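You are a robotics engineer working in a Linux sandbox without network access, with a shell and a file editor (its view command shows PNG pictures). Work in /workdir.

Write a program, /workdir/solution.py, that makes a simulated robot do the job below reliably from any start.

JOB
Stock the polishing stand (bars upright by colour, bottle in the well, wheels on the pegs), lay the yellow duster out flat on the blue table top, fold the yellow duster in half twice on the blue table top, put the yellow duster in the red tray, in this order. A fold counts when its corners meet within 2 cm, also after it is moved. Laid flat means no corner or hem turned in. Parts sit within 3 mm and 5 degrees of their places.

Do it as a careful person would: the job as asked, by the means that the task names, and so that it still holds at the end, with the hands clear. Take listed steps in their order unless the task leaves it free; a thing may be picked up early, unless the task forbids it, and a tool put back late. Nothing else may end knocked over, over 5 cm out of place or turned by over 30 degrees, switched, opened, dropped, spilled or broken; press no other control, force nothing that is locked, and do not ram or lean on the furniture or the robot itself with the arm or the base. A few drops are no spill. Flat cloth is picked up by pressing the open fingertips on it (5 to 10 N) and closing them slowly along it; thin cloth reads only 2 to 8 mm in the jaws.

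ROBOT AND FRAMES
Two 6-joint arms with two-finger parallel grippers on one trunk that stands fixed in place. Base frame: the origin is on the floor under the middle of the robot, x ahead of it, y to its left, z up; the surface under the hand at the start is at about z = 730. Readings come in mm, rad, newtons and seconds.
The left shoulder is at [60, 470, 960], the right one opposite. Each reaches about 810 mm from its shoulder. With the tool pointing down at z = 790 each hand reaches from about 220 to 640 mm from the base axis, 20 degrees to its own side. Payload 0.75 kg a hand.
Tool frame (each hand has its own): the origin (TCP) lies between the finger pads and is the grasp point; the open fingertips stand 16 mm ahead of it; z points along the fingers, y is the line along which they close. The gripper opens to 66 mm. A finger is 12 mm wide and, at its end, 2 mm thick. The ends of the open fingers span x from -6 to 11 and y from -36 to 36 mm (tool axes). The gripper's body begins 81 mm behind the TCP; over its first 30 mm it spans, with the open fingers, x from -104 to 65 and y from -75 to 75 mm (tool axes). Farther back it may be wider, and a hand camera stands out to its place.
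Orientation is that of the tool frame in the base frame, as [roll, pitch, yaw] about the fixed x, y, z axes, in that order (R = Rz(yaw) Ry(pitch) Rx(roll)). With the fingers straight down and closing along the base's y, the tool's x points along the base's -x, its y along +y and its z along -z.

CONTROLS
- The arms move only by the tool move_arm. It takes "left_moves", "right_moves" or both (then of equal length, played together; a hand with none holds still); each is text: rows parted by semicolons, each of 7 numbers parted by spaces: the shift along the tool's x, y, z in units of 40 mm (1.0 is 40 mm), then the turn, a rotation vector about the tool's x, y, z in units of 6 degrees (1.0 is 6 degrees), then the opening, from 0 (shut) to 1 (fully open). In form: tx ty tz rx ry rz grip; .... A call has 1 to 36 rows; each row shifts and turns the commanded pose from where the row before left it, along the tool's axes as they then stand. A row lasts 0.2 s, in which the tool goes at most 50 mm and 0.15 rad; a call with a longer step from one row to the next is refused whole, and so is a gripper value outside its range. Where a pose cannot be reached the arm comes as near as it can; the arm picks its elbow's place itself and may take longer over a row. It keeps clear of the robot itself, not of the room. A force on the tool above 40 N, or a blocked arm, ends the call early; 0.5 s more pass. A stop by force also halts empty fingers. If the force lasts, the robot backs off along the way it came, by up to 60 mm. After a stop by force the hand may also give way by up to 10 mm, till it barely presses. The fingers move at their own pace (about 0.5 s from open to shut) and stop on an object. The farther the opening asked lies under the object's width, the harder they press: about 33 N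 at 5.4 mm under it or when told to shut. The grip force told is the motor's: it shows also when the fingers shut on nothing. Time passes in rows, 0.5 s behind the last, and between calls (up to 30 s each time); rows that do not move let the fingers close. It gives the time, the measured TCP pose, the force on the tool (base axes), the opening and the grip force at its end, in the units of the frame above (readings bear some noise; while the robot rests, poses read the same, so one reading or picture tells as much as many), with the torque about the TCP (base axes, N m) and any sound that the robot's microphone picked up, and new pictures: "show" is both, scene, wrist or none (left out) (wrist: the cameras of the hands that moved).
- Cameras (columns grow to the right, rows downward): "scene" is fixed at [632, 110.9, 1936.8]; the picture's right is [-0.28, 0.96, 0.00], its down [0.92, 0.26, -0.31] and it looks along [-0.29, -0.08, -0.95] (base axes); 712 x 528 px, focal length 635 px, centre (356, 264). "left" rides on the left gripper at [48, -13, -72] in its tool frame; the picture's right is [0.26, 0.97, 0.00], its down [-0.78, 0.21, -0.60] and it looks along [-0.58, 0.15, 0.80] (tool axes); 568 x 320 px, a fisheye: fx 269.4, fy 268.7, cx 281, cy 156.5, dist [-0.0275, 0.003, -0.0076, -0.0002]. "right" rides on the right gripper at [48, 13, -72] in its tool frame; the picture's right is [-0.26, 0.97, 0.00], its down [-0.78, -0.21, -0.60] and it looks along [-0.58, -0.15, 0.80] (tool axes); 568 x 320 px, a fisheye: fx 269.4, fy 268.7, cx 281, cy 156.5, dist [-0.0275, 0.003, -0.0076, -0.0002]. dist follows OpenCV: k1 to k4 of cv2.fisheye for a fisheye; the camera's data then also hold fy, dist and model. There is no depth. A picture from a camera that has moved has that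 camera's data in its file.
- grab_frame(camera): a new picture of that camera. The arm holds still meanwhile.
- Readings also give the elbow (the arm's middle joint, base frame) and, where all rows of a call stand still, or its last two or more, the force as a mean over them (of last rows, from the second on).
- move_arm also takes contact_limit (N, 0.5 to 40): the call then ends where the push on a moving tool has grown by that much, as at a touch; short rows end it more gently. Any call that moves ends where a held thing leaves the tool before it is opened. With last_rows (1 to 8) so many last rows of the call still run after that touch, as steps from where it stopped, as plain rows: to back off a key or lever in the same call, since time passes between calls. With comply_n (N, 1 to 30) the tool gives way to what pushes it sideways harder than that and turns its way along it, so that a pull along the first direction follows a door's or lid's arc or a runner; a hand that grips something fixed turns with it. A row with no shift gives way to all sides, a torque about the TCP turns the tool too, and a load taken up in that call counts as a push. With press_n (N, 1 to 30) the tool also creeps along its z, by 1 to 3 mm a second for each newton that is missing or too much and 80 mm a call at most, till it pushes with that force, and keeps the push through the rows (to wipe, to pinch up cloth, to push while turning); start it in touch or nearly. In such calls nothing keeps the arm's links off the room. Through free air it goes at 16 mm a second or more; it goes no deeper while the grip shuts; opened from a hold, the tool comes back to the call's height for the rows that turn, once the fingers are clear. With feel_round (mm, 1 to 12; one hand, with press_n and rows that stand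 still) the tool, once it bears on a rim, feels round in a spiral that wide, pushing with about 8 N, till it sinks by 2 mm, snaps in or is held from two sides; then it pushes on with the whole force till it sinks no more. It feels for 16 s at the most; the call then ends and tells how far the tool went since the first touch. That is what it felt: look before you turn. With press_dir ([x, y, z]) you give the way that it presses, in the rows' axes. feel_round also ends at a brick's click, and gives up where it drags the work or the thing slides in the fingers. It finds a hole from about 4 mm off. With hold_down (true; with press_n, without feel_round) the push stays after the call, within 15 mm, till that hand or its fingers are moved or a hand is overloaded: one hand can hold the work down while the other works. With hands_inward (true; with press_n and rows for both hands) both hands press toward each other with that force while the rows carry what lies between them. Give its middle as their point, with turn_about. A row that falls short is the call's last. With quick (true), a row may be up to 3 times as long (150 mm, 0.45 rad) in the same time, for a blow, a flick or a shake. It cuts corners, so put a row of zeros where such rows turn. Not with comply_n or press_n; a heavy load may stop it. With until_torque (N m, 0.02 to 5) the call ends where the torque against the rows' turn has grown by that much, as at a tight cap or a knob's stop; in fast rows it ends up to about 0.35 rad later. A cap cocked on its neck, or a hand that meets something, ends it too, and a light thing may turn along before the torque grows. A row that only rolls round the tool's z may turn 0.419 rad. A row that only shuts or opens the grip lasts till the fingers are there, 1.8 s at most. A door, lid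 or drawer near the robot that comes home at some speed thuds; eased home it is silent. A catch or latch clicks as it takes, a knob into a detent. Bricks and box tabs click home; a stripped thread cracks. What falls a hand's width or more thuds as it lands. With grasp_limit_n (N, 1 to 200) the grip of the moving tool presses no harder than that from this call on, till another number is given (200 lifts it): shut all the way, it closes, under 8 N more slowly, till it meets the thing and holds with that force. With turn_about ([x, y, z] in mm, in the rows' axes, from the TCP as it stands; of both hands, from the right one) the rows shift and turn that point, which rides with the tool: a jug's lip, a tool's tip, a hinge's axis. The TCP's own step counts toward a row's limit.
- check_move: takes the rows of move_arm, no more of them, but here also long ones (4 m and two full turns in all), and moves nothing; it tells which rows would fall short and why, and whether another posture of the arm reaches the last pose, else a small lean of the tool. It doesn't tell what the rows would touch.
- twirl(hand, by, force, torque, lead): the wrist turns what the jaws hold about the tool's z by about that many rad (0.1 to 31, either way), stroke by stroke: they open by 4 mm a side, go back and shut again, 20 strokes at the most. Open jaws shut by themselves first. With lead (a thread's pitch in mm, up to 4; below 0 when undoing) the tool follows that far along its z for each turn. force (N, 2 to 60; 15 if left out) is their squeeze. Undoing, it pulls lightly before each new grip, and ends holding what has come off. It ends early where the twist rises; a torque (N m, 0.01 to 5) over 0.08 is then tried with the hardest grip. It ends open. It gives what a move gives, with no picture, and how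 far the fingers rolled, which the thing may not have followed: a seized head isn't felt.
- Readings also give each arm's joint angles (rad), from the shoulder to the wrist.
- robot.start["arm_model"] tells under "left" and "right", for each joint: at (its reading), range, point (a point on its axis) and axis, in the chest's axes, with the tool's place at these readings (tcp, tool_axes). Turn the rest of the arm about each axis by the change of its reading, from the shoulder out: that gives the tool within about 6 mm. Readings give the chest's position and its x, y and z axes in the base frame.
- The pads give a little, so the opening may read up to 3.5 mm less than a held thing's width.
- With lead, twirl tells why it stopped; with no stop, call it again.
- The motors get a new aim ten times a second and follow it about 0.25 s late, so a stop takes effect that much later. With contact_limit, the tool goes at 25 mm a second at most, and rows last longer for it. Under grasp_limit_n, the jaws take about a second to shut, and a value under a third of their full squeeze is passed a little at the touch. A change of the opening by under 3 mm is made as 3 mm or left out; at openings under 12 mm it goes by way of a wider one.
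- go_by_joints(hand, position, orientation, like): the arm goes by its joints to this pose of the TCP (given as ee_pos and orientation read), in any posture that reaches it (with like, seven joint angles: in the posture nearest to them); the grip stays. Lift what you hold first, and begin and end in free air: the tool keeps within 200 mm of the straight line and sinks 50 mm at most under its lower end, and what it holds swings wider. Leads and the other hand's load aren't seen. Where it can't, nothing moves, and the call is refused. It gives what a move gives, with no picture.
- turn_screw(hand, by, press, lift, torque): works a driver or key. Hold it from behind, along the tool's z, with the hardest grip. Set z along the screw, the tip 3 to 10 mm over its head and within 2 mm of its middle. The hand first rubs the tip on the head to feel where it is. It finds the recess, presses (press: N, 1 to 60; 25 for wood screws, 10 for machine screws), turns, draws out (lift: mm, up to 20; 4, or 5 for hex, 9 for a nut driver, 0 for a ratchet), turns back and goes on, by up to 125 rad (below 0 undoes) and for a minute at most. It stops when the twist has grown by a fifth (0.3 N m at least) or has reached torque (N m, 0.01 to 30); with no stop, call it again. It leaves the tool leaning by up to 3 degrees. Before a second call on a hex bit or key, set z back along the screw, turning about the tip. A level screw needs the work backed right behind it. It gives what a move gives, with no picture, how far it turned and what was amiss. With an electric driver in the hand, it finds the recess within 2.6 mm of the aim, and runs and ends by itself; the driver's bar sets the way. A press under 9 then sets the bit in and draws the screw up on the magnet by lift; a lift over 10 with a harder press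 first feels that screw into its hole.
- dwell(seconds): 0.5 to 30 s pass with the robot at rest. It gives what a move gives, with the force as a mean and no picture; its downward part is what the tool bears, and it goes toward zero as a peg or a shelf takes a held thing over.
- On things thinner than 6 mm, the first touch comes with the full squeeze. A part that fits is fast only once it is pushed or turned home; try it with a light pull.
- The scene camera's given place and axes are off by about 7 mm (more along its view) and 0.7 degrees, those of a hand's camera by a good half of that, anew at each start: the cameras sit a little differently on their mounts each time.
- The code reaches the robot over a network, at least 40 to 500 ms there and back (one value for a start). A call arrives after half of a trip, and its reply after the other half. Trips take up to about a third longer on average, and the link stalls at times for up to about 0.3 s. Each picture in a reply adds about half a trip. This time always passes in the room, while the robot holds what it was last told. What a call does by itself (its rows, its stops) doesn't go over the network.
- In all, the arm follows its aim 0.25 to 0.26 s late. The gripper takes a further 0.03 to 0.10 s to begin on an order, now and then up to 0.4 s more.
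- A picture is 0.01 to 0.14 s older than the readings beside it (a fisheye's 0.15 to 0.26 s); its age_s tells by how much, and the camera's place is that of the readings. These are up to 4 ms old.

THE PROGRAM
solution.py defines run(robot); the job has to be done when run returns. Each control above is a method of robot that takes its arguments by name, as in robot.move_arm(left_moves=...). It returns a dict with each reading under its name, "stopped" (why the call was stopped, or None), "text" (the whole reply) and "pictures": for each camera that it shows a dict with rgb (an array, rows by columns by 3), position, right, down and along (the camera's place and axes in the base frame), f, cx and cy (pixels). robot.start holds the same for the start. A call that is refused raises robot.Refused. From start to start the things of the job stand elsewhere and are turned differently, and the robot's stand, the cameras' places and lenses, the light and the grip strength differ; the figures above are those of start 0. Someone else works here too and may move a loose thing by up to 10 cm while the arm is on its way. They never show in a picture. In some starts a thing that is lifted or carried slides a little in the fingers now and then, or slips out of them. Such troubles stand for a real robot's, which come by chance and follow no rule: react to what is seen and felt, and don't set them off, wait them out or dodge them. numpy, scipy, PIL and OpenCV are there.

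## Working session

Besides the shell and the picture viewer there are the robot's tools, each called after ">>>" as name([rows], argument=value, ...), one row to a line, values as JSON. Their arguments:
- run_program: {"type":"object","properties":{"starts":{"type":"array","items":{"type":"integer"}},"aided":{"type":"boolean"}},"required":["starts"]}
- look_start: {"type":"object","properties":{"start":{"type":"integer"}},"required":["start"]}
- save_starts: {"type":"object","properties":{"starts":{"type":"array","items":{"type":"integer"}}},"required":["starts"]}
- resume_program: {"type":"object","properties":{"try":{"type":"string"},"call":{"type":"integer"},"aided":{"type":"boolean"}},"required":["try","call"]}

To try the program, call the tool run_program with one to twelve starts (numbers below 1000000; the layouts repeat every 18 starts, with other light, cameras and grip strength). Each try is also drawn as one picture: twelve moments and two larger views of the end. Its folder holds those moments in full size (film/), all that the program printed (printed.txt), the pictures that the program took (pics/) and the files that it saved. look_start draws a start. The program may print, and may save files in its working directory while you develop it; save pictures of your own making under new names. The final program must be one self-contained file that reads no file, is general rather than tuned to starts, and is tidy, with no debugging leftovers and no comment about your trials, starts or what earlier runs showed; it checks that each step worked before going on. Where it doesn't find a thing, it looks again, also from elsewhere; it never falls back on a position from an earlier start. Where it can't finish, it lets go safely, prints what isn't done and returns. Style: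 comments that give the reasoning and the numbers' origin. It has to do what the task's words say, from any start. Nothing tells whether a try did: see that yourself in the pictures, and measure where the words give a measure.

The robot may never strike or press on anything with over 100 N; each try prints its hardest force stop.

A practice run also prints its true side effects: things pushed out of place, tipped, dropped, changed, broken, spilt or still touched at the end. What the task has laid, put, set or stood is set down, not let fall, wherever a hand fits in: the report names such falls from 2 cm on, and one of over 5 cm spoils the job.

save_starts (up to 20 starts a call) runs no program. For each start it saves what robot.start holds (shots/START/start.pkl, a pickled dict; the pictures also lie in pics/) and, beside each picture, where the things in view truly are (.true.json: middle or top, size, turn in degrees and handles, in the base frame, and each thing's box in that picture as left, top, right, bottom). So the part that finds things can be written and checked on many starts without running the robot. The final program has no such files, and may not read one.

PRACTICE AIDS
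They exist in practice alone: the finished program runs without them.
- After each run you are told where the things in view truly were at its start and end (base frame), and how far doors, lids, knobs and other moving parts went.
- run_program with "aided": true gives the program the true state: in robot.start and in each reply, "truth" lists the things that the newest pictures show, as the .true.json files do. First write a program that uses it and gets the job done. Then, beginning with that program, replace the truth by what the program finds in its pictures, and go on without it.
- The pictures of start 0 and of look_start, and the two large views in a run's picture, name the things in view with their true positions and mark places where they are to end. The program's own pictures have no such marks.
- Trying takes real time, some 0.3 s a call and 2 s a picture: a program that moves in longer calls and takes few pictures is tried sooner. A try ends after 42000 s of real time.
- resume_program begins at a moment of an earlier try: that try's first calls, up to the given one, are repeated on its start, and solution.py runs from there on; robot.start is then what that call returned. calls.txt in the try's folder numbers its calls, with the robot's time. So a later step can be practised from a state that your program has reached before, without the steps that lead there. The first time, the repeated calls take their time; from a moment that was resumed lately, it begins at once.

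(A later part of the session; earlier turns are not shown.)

View /workdir/v/a.png

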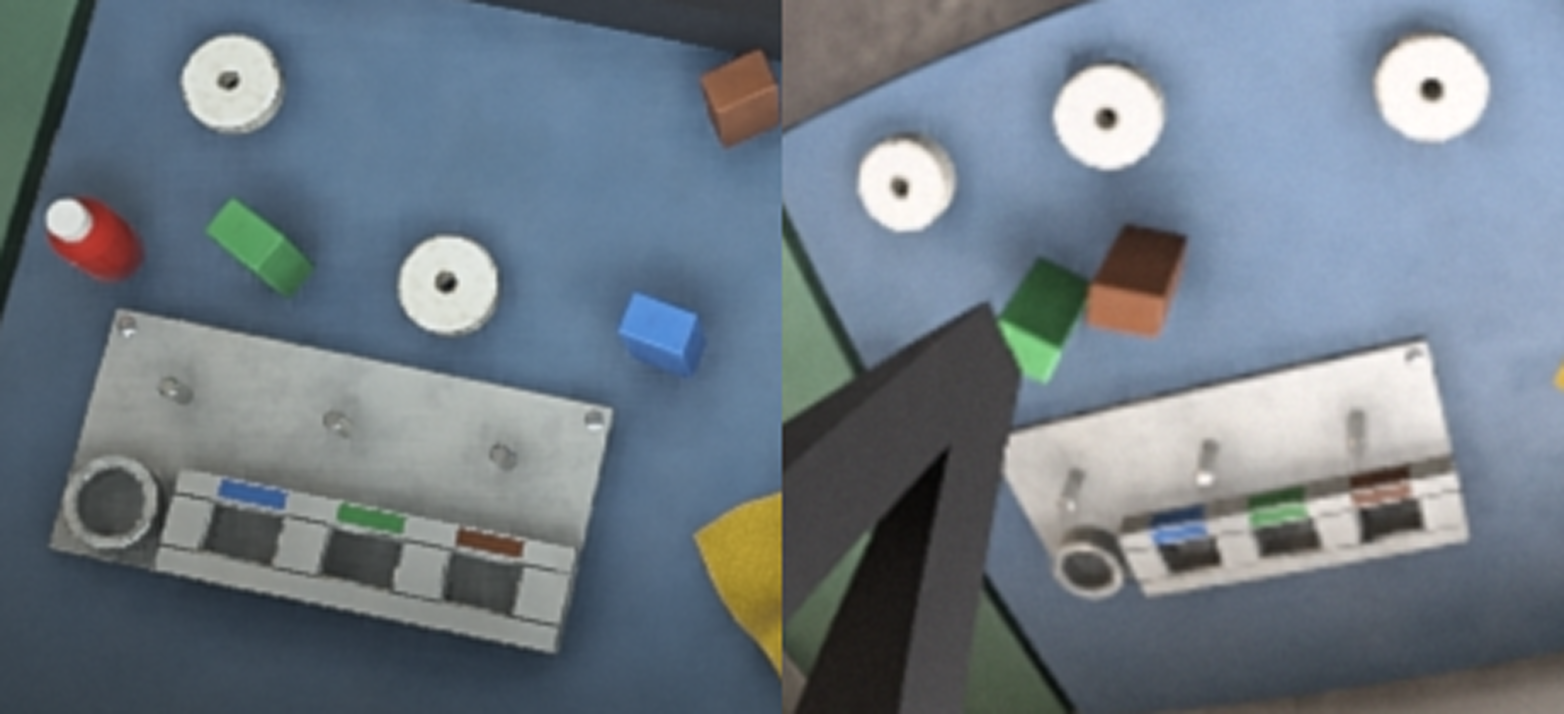

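```bash
cd /workdir; mkdir -p src; cat > solution.py <<'E'
import numpy as np, pickle, os, time
from scipy.spatial.transform import Rotation as Rot
DOWN=np.diag([-1.,1,-1])
def Rz(a): return Rot.from_euler('z',a,degrees=True).as_matrix()
def Ry(a): return Rot.from_euler('y',a,degrees=True).as_matrix()
def Rx(a): return Rot.from_euler('x',a,degrees=True).as_matrix()
def run(robot):
    print(os.getcwd(), os.listdir('.'), os.path.exists('/workdir/src'), [a for a in dir(robot) if a[0]!='_'])
    st=robot.start
    print(st.keys())
    def meas(r,h): return np.array(r[h+'_ee_pos']),Rot.from_euler('xyz',r[h+'_orientation']).as_matrix()
    cmd={h:meas(st,h) for h in('left','right')}
    log=[]
    def go(h,p,R,g=1,show=None,v=30,**k):
        p0,R0=cmd[h]; p=np.array(p,float)
        rv=Rot.from_matrix(R0.T@R).as_rotvec()
        n=int(max(1,np.ceil(np.linalg.norm(p-p0)/v),np.ceil(np.linalg.norm(rv)/.12)))
        rows=[];Rc=R0
        for i in range(n):
            t=Rc.T@(p-p0)/n/40
            rows.append(' '.join('%.5f'%x for x in [*t,*(np.degrees(rv)/n/6),g]))
            Rc=Rc@Rot.from_rotvec(rv/n).as_matrix()
        t0=time.time()
        if show: k['show']=show
        r=robot.move_arm(**{h+'_moves':';'.join(rows)},**k)
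        cmd[h]=(p,R)
        pm,Rm=meas(r,h)
        print(h,'t',r['time'],'cmd',p,'err',(pm-p).round(1),np.degrees(Rot.from_matrix(Rm@R.T).as_rotvec()).round(2),r[h+'_contact_force'],r['stopped'],'wall %.1f'%(time.time()-t0))
        log.append(r)
        return r
    r=go('left',[300,470,950],DOWN,show='scene'); print(r['text'])
    r=go('right',[440,-250,950],DOWN,show='both'); print(r['text']); print(r.get('truth'))
    for p in ([440,-250,900],[480,-250,860],[480,-330,860],[480,-180,860],[530,-250,850],[560,-250,850],[560,-330,850],[560,-180,850]):
        go('right',p,DOWN)
        r=robot.grab_frame(camera='right'); log.append(r)
    print(r['text'])
    for d in (1,2,3,4,5,6,4,2,0,-2):
        go('right',[560+d,-180,850],DOWN)
    for d in (1,2,3,4,5,6,4,2,0,-2):
        go('right',[558,-180+d,850],DOWN)
    for d in (1,2,3,4,5,6,4,2,0,-2):
        go('right',[558,-182,850+d],DOWN)
    go('right',[520,-250,900],Ry(25)@DOWN,show='both')
    go('right',[520,-250,900],Rz(45)@DOWN,show='both')
    go('right',[520,-250,900],Rz(-45)@DOWN,show='both')
    pickle.dump(log,open('log.pkl','wb'))
E
```

```text
(no output)
```

>>> run_program(starts=[0], aided=true)

```text
start 0: the program ran to its end; ended at 69 s after 51 calls; force stops 0; side effects: none; picture: runs/003_start0/film.png
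truly, at the start (base frame, mm): compound bar middle [380.0, -221.0, 766.0], turned -118.0 degrees; compound bar middle [386.0, -277.0, 766.0], turned 44.0 degrees; compound bar middle [316.0, 28.0, 766.0], turned 109.0 degrees; felt wheel middle [332.0, -69.0, 739.0], turned 58.0 degrees; felt wheel middle [305.0, -216.0, 739.0], turned 76.0 degrees; felt wheel middle [303.0, -331.0, 739.0], turned 110.0 degrees; polish bottle middle [433.0, -381.0, 770.0], turned -48.0 degrees; yellow duster middle [505.0, 97.0, 750.0], its own corners [[527.0, 59.0, 731.0], [508.0, -37.0, 733.0], [458.0, 104.0, 799.0], [561.0, 197.0, 731.0]], 30% lying open; blue table top top [493.0, 80.0, 730.0], turned 90.0 degrees; red tray top [450.0, 375.0, 734.0], turned 90.0 degrees; red tray middle [450.0, 375.0, 742.0], turned -90.0 degrees
truly, at the end (base frame, mm): compound bar middle [380.0, -221.0, 766.0], turned -118.0 degrees; compound bar middle [386.0, -277.0, 766.0], turned 44.0 degrees; compound bar middle [316.0, 28.0, 766.0], turned 109.0 degrees; felt wheel middle [332.0, -69.0, 739.0], turned 58.0 degrees; felt wheel middle [305.0, -216.0, 739.0], turned 76.0 degrees; felt wheel middle [303.0, -331.0, 739.0], turned 110.0 degrees; polish bottle middle [433.0, -381.0, 770.0], turned -48.0 degrees; yellow duster middle [505.0, 97.0, 750.0], its own corners [[527.0, 59.0, 731.0], [508.0, -37.0, 733.0], [458.0, 104.0, 799.0], [561.0, 197.0, 731.0]], 30% lying open; blue table top top [493.0, 80.0, 730.0], turned 90.0 degrees; red tray top [450.0, 375.0, 734.0], turned 90.0 degrees; red tray middle [450.0, 375.0, 742.0], turned -90.0 degrees; white tray middle [192.0, 682.0, 740.0], turned 0.0 degrees; brown spares box lid flap middle [428.0, -587.0, 731.0], turned to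 0.0 degrees (shut 90.0, open 0.0)
truly, parts that move: brown spares box lid flap turns from 90 (shut) to 0 (open) degrees: 0 at the start, 0 to 0 on the way, 0 at the end; brown spares box right lid wing turns from 90 (shut) to 0 (open) degrees: 0 at the start, 0 to 0 on the way, 0 at the end; brown spares box lid turns from 90 (shut) to 0 (open) degrees: 0 at the start, 0 to 0 on the way, 0 at the end; brown spares box left lid wing turns from 90 (shut) to 0 (open) degrees: 0 at the start, 0 to 0 on the way, 0 at the end
 -0.09] [4.9, 3.5, -3.5] None wall 0.6
right t 38.2 cmd [ 558. -178.  850.] err [ -3.3  -1.2 -15.2] [-0.32  1.49 -0.09] [2.8, 1.5, -4.3] None wall 0.6
right t 39.4 cmd [ 558. -177.  850.] err [ -3.3  -1.  -14.1] [-0.2   1.38 -0.15] [2.6, 1.4, -2.0] None wall 0.7
right t 40.7 cmd [ 558. -176.  850.] err [ -2.3  -1.6 -11.1] [-0.09  1.2  -0.09] [-3.1, -1.7, -2.4] None wall 0.6
right t 41.8 cmd [ 558. -175.  850.] err [-2.2 -1.2 -9. ] [ 0.03  0.97 -0.09] [-4.7, -2.7, -3.6] None wall 0.7
right t 43.0 cmd [ 558. -174.  850.] err [-1.3 -0.7 -5.3] [ 0.21  0.69 -0.09] [-8.7, -4.1, -1.3] None wall 0.6
right t 44.1 cmd [ 558. -176.  850.] err [-1.3  1.4 -5.2] [ 0.21  0.69 -0.09] [7.1, 4.2, 0.1] None wall 0.6
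right t 45.3 cmd [ 558. -178.  850.] err [-1.9  2.9 -7.4] [ 0.09  0.92 -0.09] [9.3, 6.5, 0.5] None wall 0.6
right t 46.5 cmd [ 558. -180.  850.] err [ -4.5   1.4 -15.8] [-0.32  1.49 -0.09] [16.1, 8.4, -2.1] None wall 0.6
right t 47.8 cmd [ 558. -182.  850.] err [ -4.7   2.4 -15.5] [-0.32  1.49 -0.09] [14.5, 7.5, -2.3] None wall 0.8
right t 49.0 cmd [ 558. -182.  851.] err [ -4.4   2.  -16.2] [-0.32  1.49 -0.09] [8.9, 5.2, -2.7] None wall 0.6
right t 50.1 cmd [ 558. -182.  852.] err [ -4.4   2.  -16.8] [-0.32  1.49 -0.09] [6.9, 3.8, -3.5] None wall 0.6
right t 51.3 cmd [ 558. -182.  853.] err [ -5.2   1.4 -17.4] [-0.38  1.72 -0.09] [2.8, 2.2, -4.3] None wall 0.6
right t 52.5 cmd [ 558. -182.  854.] err [ -4.8   1.2 -17. ] [-0.38  1.6  -0.09] [0.5, 0.4, -3.4] None wall 0.6
right t 53.6 cmd [ 558. -182.  855.] err [ -4.3   1.  -16. ] [-0.38  1.6  -0.09] [1.5, 0.8, -3.7] None wall 0.7
right t 54.8 cmd [ 558. -182.  856.] err [ -4.1   1.1 -16.5] [-0.32  1.49 -0.09] [7.0, 4.6, -3.0] None wall 0.6
right t 56.0 cmd [ 558. -182.  854.] err [ -3.8   1.2 -14.3] [-0.32  1.49 -0.09] [8.3, 4.4, -3.2] None wall 0.6
right t 57.2 cmd [ 558. -182.  852.] err [ -2.7   1.9 -11.9] [-0.09  1.2  -0.09] [11.5, 6.7, -1.7] None wall 0.6
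right t 58.4 cmd [ 558. -182.  850.] err [ -3.1   1.7 -11.3] [-0.09  1.2  -0.09] [13.1, 7.0, -0.7] None wall 0.6
right t 59.6 cmd [ 558. -182.  848.] err [ -3.1   1.6 -10.1] [-0.09  1.09 -0.09] [-0.6, 0.2, -1.8] None wall 0.8
right t 61.3 cmd [ 520. -250.  900.] err [ 1.7  1.4 -0.9] [ 0.34  0.1  -0.18] [-11.5, -4.3, -0.8] None wall 1.8
right t 64.3 cmd [ 520. -250.  900.] err [ -1.4   0.4 -12. ] [-0.09  1.6  -0.29] [9.8, 5.2, -0.8] None wall 2.4
right t 68.5 cmd [ 520. -250.  900.] err [ -2.1  -0.3 -11.2] [-0.03  1.4   0.11] [4.0, 1.6, -2.0] None wall 3.1
```

```bash
cd /workdir/runs/003_start0; ls . pics | head -80; cut -c1-220 printed.txt | head -100; head -20 calls.txt | cut -c1-200
```

```text
.:
calls.txt
film
film.png
log.pkl
pics
printed.txt
solution.py

pics:
000_left.json
000_left.png
000_right.json
000_right.png
000_scene.json
000_scene.png
001_scene.json
001_scene.png
002_right.json
002_right.png
002_scene.json
002_scene.png
004_right.json
004_right.png
006_right.json
006_right.png
009_right.json
009_right.png
011_right.json
011_right.png
013_right.json
013_right.png
016_right.json
016_right.png
018_right.json
018_right.png
021_right.json
021_right.png
058_right.json
058_right.png
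058_scene.json
058_scene.png
059_right.json
059_right.png
059_scene.json
059_scene.png
060_right.json
060_right.png
060_scene.json
060_scene.png
/workdir/runs/003_start0 ['.link', 'solution.py', 'printed.txt', 'pics'] True ['Refused', 'start']
dict_keys(['stopped', 'text', 'time', 'left_ee_pos', 'left_orientation', 'left_contact_force', 'left_ft_torque', 'left_width', 'left_gripper_force', 'left_joint angles', 'left_elbow', 'right_ee_pos', 'right_orientation',
left t 3.0 cmd [300. 470. 950.] err [ 0.7 -3.3 -3.1] [-0.61  0.52  0.09] [5.9, 0.2, 1.1] None wall 2.1
time: 3.0
left_ee_pos: [300.7, 466.7, 946.9]
left_orientation: [-3.131, -0.009, -3.14]
left_contact_force: [5.9, 0.2, 1.1]
left_ft_torque: [0.05, 0.22, -0.02]
left_width: 65.9
left_gripper_force: 0.1
left_joint angles: [0.005, -0.305, 0.0, 2.278, 0.01, 1.178, 0.002]
left_elbow: [25.9, 469.9, 1264.0]
right_ee_pos: [271.7, -96.8, 1078.3]
right_orientation: [-3.131, -0.007, -3.136]
right_contact_force: [1.1, 1.9, 1.5]
right_ft_torque: [-0.14, 0.05, 0.0]
right_width: 65.9
right_gripper_force: 0.1
right_joint angles: [1.054, 0.262, 0.0, 1.164, 0.002, 1.73, 1.049]
right_elbow: [127.0, -353.0, 1233.9]
left joints allow a turn about the tool's z of: [2.967, -2.967]
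chest position: [-0.1, 0.1, 959.9]
chest axes: [[1.0, 0.0, 0.0], [0.0, 1.0, 0.0], [0.0, 0.0, 1.0]]
right t 6.1 cmd [ 440. -250.  950.] err [-3.3  1.9  2.2] [ 0.38 -0.12 -0.21] [0.9, 0.4, 2.1] None wall 2.4
time: 6.1
left_ee_pos: [300.4, 466.8, 946.5]
left_orientation: [-3.131, -0.009, 3.141]
left_contact_force: [4.2, -0.8, 1.0]
left_ft_torque: [0.06, 0.19, -0.04]
left_width: 65.9
left_gripper_force: 0.0
left_joint angles: [0.003, -0.307, 0.0, 2.281, 0.012, 1.176, 0.0]
left_elbow: [25.9, 469.9, 1264.0]
right_ee_pos: [436.7, -248.1, 952.2]
right_orientation: [3.135, 0.002, 3.138]
right_contact_force: [0.9, 0.4, 2.1]
right_ft_torque: [-0.12, 0.07, 0.01]
right_width: 65.9
right_gripper_force: 0.0
right_joint angles: [0.529, 0.302, 0.0, 1.527, 0.005, 1.307, 0.531]
right_elbow: [185.9, -396.1, 1228.9]
right joints allow a turn about the tool's z of: [2.443, -3.491]
chest position: [-0.1, 0.1, 959.9]
chest axes: [[1.0, 0.0, 0.0], [0.0, 1.0, 0.0], [0.0, 0.0, 1.0]]
[{'name': 'compound bar', 'centre': [380.0, -221.0, 766.0], 'size': [34.0, 22.0, 72.0], 'yaw': -118.0, 'tilt': 0, 'foot_top_z': [730.0, 802.0]}, {'name': 'compound bar', 'centre': [386.0, -277.0, 766.0], 'size': [34.0, 2
right t 7.8 cmd [ 440. -250.  900.] err [-2.   1.9  3.7] [ 0.61 -0.4  -0.09] [0.3, 0.2, 2.7] None wall 0.9
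right t 9.8 cmd [ 480. -250.  860.] err [-6.2  0.1 -1. ] [ 0.32  0.29 -0.09] [-5.8, -3.4, 0.6] None wall 0.8
right t 12.1 cmd [ 480. -330.  860.] err [ -2.    1.2 -10.4] [ 0.21  1.09 -0.21] [8.3, 2.7, -3.0] None wall 1.0
right t 14.6 cmd [ 480. -180.  860.] err [-1.9  0.7 -0.5] [0.61 0.12 0.21] [-5.9, -4.2, 0.5] None wall 1.1
right t 16.9 cmd [ 530. -250.  850.] err [-3.8 -0.5  1.7] [ 0.49 -0.   -0.38] [-8.8, -4.5, 0.8] None wall 0.9
right t 18.7 cmd [ 560. -250.  850.] err [-5.2  0.1  1.8] [ 0.38  0.11 -0.21] [-9.7, -3.6, 0.4] None wall 0.8
right t 20.9 cmd [ 560. -330.  850.] err [ -4.2   2.3 -10.3] [ 0.21  1.49 -0.38] [11.7, 3.2, -2.5] None wall 0.9
right t 23.5 cmd [ 560. -180.  850.] err [-3.7  3.7  2.3] [0.61 0.23 0.26] [-12.1, -7.1, -0.4] None wall 1.1
taken
right t 25.3 cmd [ 561. -180.  850.] err [-3.   3.7  1.8] [0.49 0.23 0.2 ] [-12.5, -7.0, 0.0] None wall 0.7
right t 26.5 cmd [ 562. -180.  850.] err [-2.6  2.6  1.6] [ 0.49  0.23 -0.03] [-12.8, -6.9, 0.5] None wall 0.6
right t 27.6 cmd [ 563. -180.  850.] err [-2.6  2.8  1.7] [ 0.49  0.23 -0.03] [-12.3, -7.1, -0.5] None wall 0.6
right t 28.8 cmd [ 564. -180.  850.] err [-2.6  3.2  1.2] [ 0.49  0.23 -0.03] [-12.2, -7.5, -0.2] None wall 0.7
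right t 30.0 cmd [ 565. -180.  850.] err [-2.6  3.6  0.6] [ 0.49  0.23 -0.03] [-12.8, -7.7, -0.7] None wall 0.7
right t 31.1 cmd [ 566. -180.  850.] err [-2.2  3.1  0.3] [ 0.49  0.23 -0.09] [-13.3, -7.3, 0.2] None wall 0.6
right t 32.3 cmd [ 564. -180.  850.] err [0.3 2.8 0.1] [ 0.61  0.11 -0.21] [3.2, 1.7, 1.7] None wall 0.6
right t 33.5 cmd [ 562. -180.  850.] err [-0.9  1.1 -8.9] [ 0.09  0.92 -0.21] [9.8, 5.7, -0.4] None wall 0.6
right t 34.6 cmd [ 560. -180.  850.] err [ -2.3  -1.1 -16.1] [-0.26  1.6  -0.2 ] [15.9, 9.0, -2.5] None wall 0.6
right t 35.8 cmd [ 558. -180.  850.] err [ -2.   -1.2 -15.9] [-0.32  1.49 -0.09] [15.8, 8.8, -2.0] None wall 0.8
right t 37.0 cmd [ 558. -179.  850.] err [ -3.3  -0.3 -15.7] [-0.32  1.49 -0.09] [4.9, 3.5, -3.5] None wall 0.6
right t 38.2 cmd [ 558. -178.  850.] err [ -3.3  -1.2 -15.2] [-0.32  1.49 -0.09] [2.8, 1.5, -4.3] None wall 0.6
right t 39.4 cmd [ 558. -177.  850.] err [ -3.3  -1.  -14.1] [-0.2   1.38 -0.15] [2.6, 1.4, -2.0] None wall 0.7
right t 40.7 cmd [ 558. -176.  850.] err [ -2.3  -1.6 -11.1] [-0.09  1.2  -0.09] [-3.1, -1.7, -2.4] None wall 0.6
right t 41.8 cmd [ 558. -175.  850.] err [-2.2 -1.2 -9. ] [ 0.03  0.97 -0.09] [-4.7, -2.7, -3.6] None wall 0.7
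right t 43.0 cmd [ 558. -174.  850.] err [-1.3 -0.7 -5.3] [ 0.21  0.69 -0.09] [-8.7, -4.1, -1.3] None wall 0.6
right t 44.1 cmd [ 558. -176.  850.] err [-1.3  1.4 -5.2] [ 0.21  0.69 -0.09] [7.1, 4.2, 0.1] None wall 0.6
right t 45.3 cmd [ 558. -178.  850.] err [-1.9  2.9 -7.4] [ 0.09  0.92 -0.09] [9.3, 6.5, 0.5] None wall 0.6
right t 46.5 cmd [ 558. -180.  850.] err [ -4.5   1.4 -15.8] [-0.32  1.49 -0.09] [16.1, 8.4, -2.1] None wall 0.6
right t 47.8 cmd [ 558. -182.  850.] err [ -4.7   2.4 -15.5] [-0.32  1.49 -0.09] [14.5, 7.5, -2.3] None wall 0.8
right t 49.0 cmd [ 558. -182.  851.] err [ -4.4   2.  -16.2] [-0.32  1.49 -0.09] [8.9, 5.2, -2.7] None wall 0.6
right t 50.1 cmd [ 558. -182.  852.] err [ -4.4   2.  -16.8] [-0.32  1.49 -0.09] [6.9, 3.8, -3.5] None wall 0.6
right t 51.3 cmd [ 558. -182.  853.] err [ -5.2   1.4 -17.4] [-0.38  1.72 -0.09] [2.8, 2.2, -4.3] None wall 0.6
right t 52.5 cmd [ 558. -182.  854.] err [ -4.8   1.2 -17. ] [-0.38  1.6  -0.09] [0.5, 0.4, -3.4] None wall 0.6
right t 53.6 cmd [ 558. -182.  855.] err [ -4.3   1.  -16. ] [-0.38  1.6  -0.09] [1.5, 0.8, -3.7] None wall 0.7
right t 54.8 cmd [ 558. -182.  856.] err [ -4.1   1.1 -16.5] [-0.32  1.49 -0.09] [7.0, 4.6, -3.0] None wall 0.6
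right t 56.0 cmd [ 558. -182.  854.] err [ -3.8   1.2 -14.3] [-0.32  1.49 -0.09] [8.3, 4.4, -3.2] None wall 0.6
right t 57.2 cmd [ 558. -182.  852.] err [ -2.7   1.9 -11.9] [-0.09  1.2  -0.09] [11.5, 6.7, -1.7] None wall 0.6
right t 58.4 cmd [ 558. -182.  850.] err [ -3.1   1.7 -11.3] [-0.09  1.2  -0.09] [13.1, 7.0, -0.7] None wall 0.6
right t 59.6 cmd [ 558. -182.  848.] err [ -3.1   1.6 -10.1] [-0.09  1.09 -0.09] [-0.6, 0.2, -1.8] None wall 0.8
right t 61.3 cmd [ 520. -250.  900.] err [ 1.7  1.4 -0.9] [ 0.34  0.1  -0.18] [-11.5, -4.3, -0.8] None wall 1.8
right t 64.3 cmd [ 520. -250.  900.] err [ -1.4   0.4 -12. ] [-0.09  1.6  -0.29] [9.8, 5.2, -0.8] None wall 2.4
right t 68.5 cmd [ 520. -250.  900.] err [ -2.1  -0.3 -11.2] [-0.03  1.4   0.11] [4.0, 1.6, -2.0] None wall 3.1
1 3.0 s move_arm
2 6.1 s move_arm
3 7.8 s move_arm
4 8.2 s grab_frame
5 9.8 s move_arm
6 10.2 s grab_frame
7 12.1 s move_arm
8 12.5 s grab_frame
9 14.6 s move_arm
10 15.1 s grab_frame
11 16.9 s move_arm
12 17.4 s grab_frame
13 18.7 s move_arm
14 19.1 s grab_frame
15 20.9 s move_arm
16 21.3 s grab_frame
17 23.5 s move_arm
18 24.0 s grab_frame
19 25.3 s move_arm
20 26.5 s move_arm
```

```bash
cd /workdir; cat > mont.py <<'E'
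import sys,cv2,numpy as np
def mont(ims,cols=2,scale=1.,out='v/a.png',labels=None):
    ims=[cv2.imread(i) if isinstance(i,str) else np.ascontiguousarray(i[:,:,::-1]) for i in ims]
    h=max(i.shape[0] for i in ims);w=max(i.shape[1] for i in ims)
    rows=-(-len(ims)//cols);H,W=int(h*scale),int(w*scale)
    m=np.zeros((rows*H,cols*W,3),np.uint8)
    for k,i in enumerate(ims):
        i=cv2.resize(i,None,fx=scale,fy=scale,interpolation=cv2.INTER_CUBIC if scale>1 else cv2.INTER_AREA)[:H,:W].copy()
        if labels: cv2.putText(i,str(labels[k]),(3,14),0,.5,(255,0,255),1)
        m[k//cols*H:k//cols*H+i.shape[0],k%cols*W:k%cols*W+i.shape[1]]=i
    cv2.imwrite(out,m)
if __name__=='__main__':
    f=sys.argv[3:]
    mont(f,int(sys.argv[1]),float(sys.argv[2]),labels=[x.split('/')[-1][:-4] for x in f])
E
python3 mont.py 2 1.35 runs/003_start0/pics/0{04,06,09,13,16,58,59,60}_right.png
```

```text
(no output)
```

View /workdir/v/a.png

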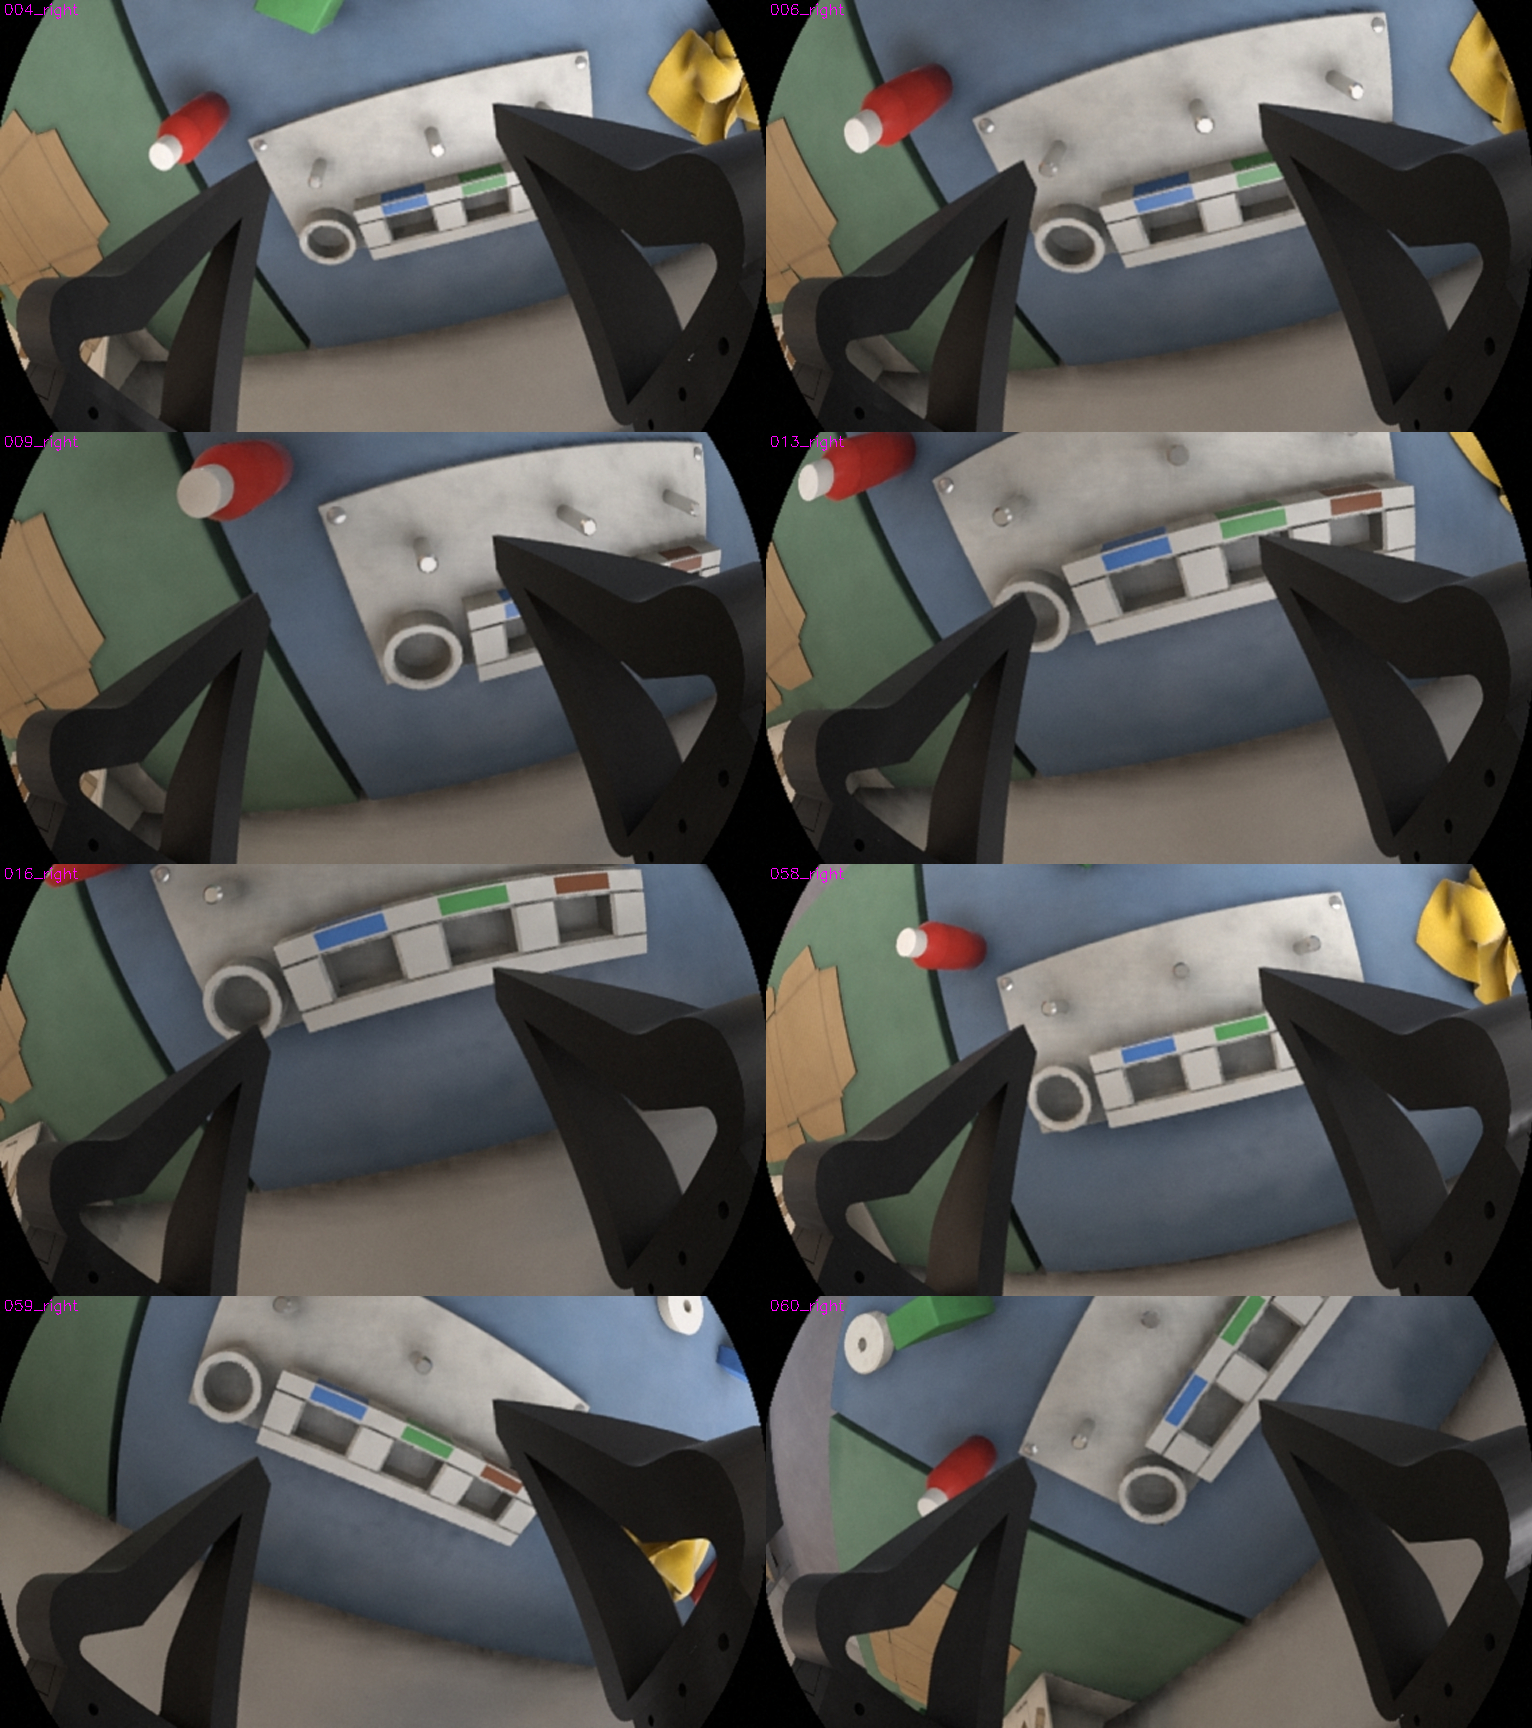

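```bash
cd /workdir
cat > kin0.py <<'E'
import numpy as np,pickle
from scipy.spatial.transform import Rotation as Rot
class Kin:
    def __init__(s,m,chest):
        s.at=np.array(m['at']);s.pt=np.array(m['point'])+chest;s.ax=np.array(m['axis'],float)
        n=np.linalg.norm(s.ax,axis=1);s.ax[n>0]/=n[n>0,None]
        s.tcp=np.array(m['tcp'])+chest;s.R=np.array(m['tool_axes']).T
        s.J=[0,1,3,4,5,6]
    def fk(s,q):
        R=np.eye(3);t=np.zeros(3);ax=[];pt=[]
        for j in s.J:
            ax.append(R@s.ax[j]);pt.append(R@s.pt[j]+t)
            Rj=Rot.from_rotvec(s.ax[j]*(q[j]-s.at[j])).as_matrix()
            t=t+R@(s.pt[j]-Rj@s.pt[j]);R=R@Rj
        p=R@s.tcp+t
        Jm=np.array([np.r_[np.cross(a,p-b),a] for a,b in zip(ax,pt)]).T
        return p,R@s.R,Jm
    def ik(s,p,R,q):
        q=np.array(q,float)
        for i in range(30):
            p0,R0,Jm=s.fk(q)
            e=np.r_[p-p0,Rot.from_matrix(R@R0.T).as_rotvec()]
            q[s.J]+=np.linalg.solve(Jm,e)
        return q
E
python3 - <<'E'
from kin0 import *
import re
np.set_printoptions(suppress=True,linewidth=200)
st=pickle.load(open('shots/0/start.pkl','rb'))
log=pickle.load(open('runs/003_start0/log.pkl','rb'))
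k=Kin(st['arm_model']['right'],np.array([0,0,960.]))
print(k.fk(np.zeros(7))[:2])
cm=[np.array(re.search(r'cmd \[(.*?)\]',l).group(1).split(),float) for l in open('runs/003_start0/printed.txt') if re.match(r'(left|right) t ',l)]
mv=[r for r in log if 'right_ee_pos' in r]
print(len(cm),len(mv),log[3].keys())
pq=None
for c,r in list(zip(cm,mv))[1:-3]:
    q=np.array(r['right_joint angles']);p=np.array(r['right_ee_pos']);R=Rot.from_euler('xyz',r['right_orientation']).as_matrix()
    qm=k.ik(p,R,q); qc=k.ik(c,np.diag([-1.,1,-1]),q)
    print(c,(k.fk(q)[0]-p).round(1),'dq',((qc-pq)*1000)[k.J].round(0) if pq is not None else '','err',((qm-qc)*1000)[k.J].round(0))
    pq=qc
E
```

```text
(array([ 119.59960022, -469.97372052, 1759.84413055]), array([[ 1.00004799, -0.00060051, -0.00083963],
       [ 0.00059568,  0.99999505,  0.00005788],
       [ 0.00080776, -0.0000141 ,  1.00001392]]))
43 43 dict_keys(['stopped', 'text', 'taken', 'truth', 'pictures'])
[ 440. -250.  950.] [ 0.3 -0.4  0.1] dq  err [  5. -11.  10.   5.  -3.   8.]
[ 440. -250.  900.] [-0.4  0.3  0.1] dq [  -0.   55.   92.    0. -146.   -0.] err [  3. -14.   9.   6.  -6.   3.]
[ 480. -250.  860.] [ 0.5 -0.4  0.1] dq [ -42.  162. -125.   -0.  -37.  -42.] err [  3. -14.  28.   8. -12.   1.]
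[ 480. -330.  860.] [-0.1 -0.4  0.5] dq [-161.  -93.  160.   -0.  -67. -161.] err [-0. 22.  2. 11. -7. -2.]
[ 480. -180.  860.] [-0.3 -0.2 -0.6] dq [ 283.  211. -371.    0.  160.  282.] err [ -1.  -6.  13.  11. -11.  -8.]
[ 530. -250.  850.] [-0.6  0.4 -0.5] dq [-166.   43.  -43.   -0.    0. -166.] err [ -1. -18.  27.   8. -13.   3.]
[ 560. -250.  850.] [-0.2 -0.4 -0.1] dq [ -23.  106. -197.   -0.   91.  -23.] err [  2. -22.  36.   7. -14.   3.]
[ 560. -330.  850.] [0.1 0.1 0.3] dq [-141. -105.  195.   -0.  -91. -141.] err [ 2. 19.  2. 11.  3.  5.]
[ 560. -180.  850.] [0.1 0.  0.1] dq [ 253.  267. -506.    0.  238.  253.] err [  5. -12.  17.  11.  -6.  -1.]
[ 561. -180.  850.] [ 0.  -0.3  0.4] dq [ -1.   6. -11.  -0.   5.  -1.] err [ 5. -7.  8.  9. -2.  0.]
[ 562. -180.  850.] [-0.1  0.2 -0.1] dq [ -1.   6. -11.  -0.   5.  -1.] err [ 3. -9. 11.  9. -4.  3.]
[ 563. -180.  850.] [ 0.1 -0.7 -0.1] dq [ -1.   6. -11.  -0.   6.  -1.] err [ 3. -8. 10.  9. -3.  3.]
[ 564. -180.  850.] [ 0.1 -0.5 -0.1] dq [ -1.   6. -12.  -0.   6.  -1.] err [ 4. -6.  9.  9. -3.  3.]
[ 565. -180.  850.] [-0.2 -0.5 -0.3] dq [ -1.   6. -12.  -0.   6.  -1.] err [ 4. -5.  7.  9. -3.  4.]
[ 566. -180.  850.] [-0.5 -0.  -0.5] dq [ -1.   6. -12.  -0.   6.  -1.] err [ 3. -4.  7.  9. -4.  4.]
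[ 564. -180.  850.] [0.  0.9 0.4] dq [  2. -13.  24.   0. -12.   2.] err [  0.   7. -13.  10.   3.   3.]
[ 562. -180.  850.] [-0.5  0.4 -0.2] dq [  2. -12.  23.   0. -11.   2.] err [ -1.  23. -14.   9.   5.   2.]
[ 560. -180.  850.] [-0.5  0.6 -0.1] dq [  2. -11.  22.   0. -11.   2.] err [-3. 31. -6. 10.  1. -1.]
[ 558. -180.  850.] [-0.4 -0.2 -0.1] dq [  2. -11.  21.   0. -10.   2.] err [-3. 31. -6.  8.  0. -2.]
[ 558. -179.  850.] [ 0.2 -0.5 -0.3] dq [ 1.  3. -6.  0.  3.  1.] err [-0. 26.  2.  8. -3. -0.]
[ 558. -178.  850.] [-0.2  0.5  0.3] dq [ 1.  3. -6.  0.  3.  1.] err [-2. 23.  7.  8. -5. -1.]
[ 558. -177.  850.] [-0.3  0.6  0.1] dq [ 1.  3. -6.  0.  3.  1.] err [-2. 19. 11.  9. -7. -0.]
[ 558. -176.  850.] [-0.7  0.3 -0.3] dq [ 1.  3. -6.  0.  3.  1.] err [-4. 15.  8.  9. -4. -3.]
[ 558. -175.  850.] [-0.2 -0.1 -0.3] dq [ 1.  3. -6.  0.  3.  1.] err [-3.  9. 12.  9. -7. -3.]
[ 558. -174.  850.] [ 0.7 -0.5 -0.1] dq [ 1.  3. -7.  0.  3.  1.] err [-3.  5.  7.  9. -4. -2.]
[ 558. -176.  850.] [ 0.4 -0.8 -0.2] dq [-3. -7. 13. -0. -6. -3.] err [ 0. 12. -6.  9.  3.  1.]
[ 558. -178.  850.] [ 0.1 -0.8 -0.1] dq [-3. -7. 13. -0. -6. -3.] err [  3.  21. -17.  10.   8.   3.]
[ 558. -180.  850.] [-0.1  0.4  0. ] dq [-3. -6. 12. -0. -6. -3.] err [ 3. 25.  5.  8. -4.  3.]
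[ 558. -182.  850.] [0.1 0.1 0.5] dq [-3. -6. 12. -0. -6. -3.] err [ 5. 27.  0.  8. -2.  5.]
[ 558. -182.  851.] [-0.2  0.5  0.2] dq [ 0. -1. -2. -0.  3.  0.] err [ 4. 28.  1.  8. -3.  4.]
[ 558. -182.  852.] [-0.   0.5  0.4] dq [ 0. -1. -2. -0.  3.  0.] err [ 4. 28.  2.  8. -5.  4.]
[ 558. -182.  853.] [ 0.3 -0.5  0. ] dq [ 0. -1. -2. -0.  3.  0.] err [ 3. 27.  6. 10. -4.  4.]
[ 558. -182.  854.] [ 0.4 -0.   0.3] dq [ 0. -1. -2. -0.  3.  0.] err [ 3. 26.  7.  8. -5.  3.]
[ 558. -182.  855.] [-0.1  0.2 -0.2] dq [ 0. -1. -2. -0.  3.  0.] err [ 2. 27.  2.  8. -1.  3.]
[ 558. -182.  856.] [-0.3  0.1 -0.7] dq [ 0. -1. -2. -0.  3.  0.] err [ 2. 26.  6.  8. -6.  3.]
[ 558. -182.  854.] [0.  0.4 0.9] dq [-0.  1.  4.  0. -5. -0.] err [ 2. 26. -2.  8.  2.  3.]
[ 558. -182.  852.] [-0.1  0.3  0.4] dq [-0.  1.  4.  0. -5. -0.] err [ 2. 25. -7.  9.  2.  2.]
[ 558. -182.  850.] [0.2 0.4 0.3] dq [-0.  2.  4.  0. -5. -0.] err [ 2. 22. -4.  9.  1.  2.]
[ 558. -182.  848.] [-0.2  0.2 -0.6] dq [-0.  2.  4.  0. -5. -0.] err [ 2. 18. -1.  8.  0.  3.]
```

```bash
cd /workdir; cat > zoom.py <<'E'
import sys,cv2,numpy as np
def zoom(f,x0,y0,x1,y1,s,grid=20):
    im=cv2.imread(f) if isinstance(f,str) else np.ascontiguousarray(f[:,:,::-1])
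    z=cv2.resize(im[y0:y1,x0:x1],None,fx=s,fy=s,interpolation=cv2.INTER_CUBIC)
    if grid:
      for x in range(-(-x0//grid)*grid,x1,grid):
        X=int((x-x0+.5)*s);cv2.putText(z,str(x),(X-12,12),0,.4,(255,0,255),1)
        for y in range(-(-y0//grid)*grid,y1,grid):
            Y=int((y-y0+.5)*s);cv2.circle(z,(X,Y),1,(255,0,255),-1)
      for y in range(-(-y0//grid)*grid,y1,grid): cv2.putText(z,str(y),(0,int((y-y0+.5)*s)+4),0,.4,(255,0,255),1)
    return z
E
python3 - <<'E'
from zoom import *
d='runs/003_start0/pics/'
cv2.imwrite('v/a.png',np.vstack([zoom(d+'013_right.png',110,0,500,180,4,0),zoom(d+'006_right.png',110,0,500,210,4,0)]))
E
```

```text
(no output)
```

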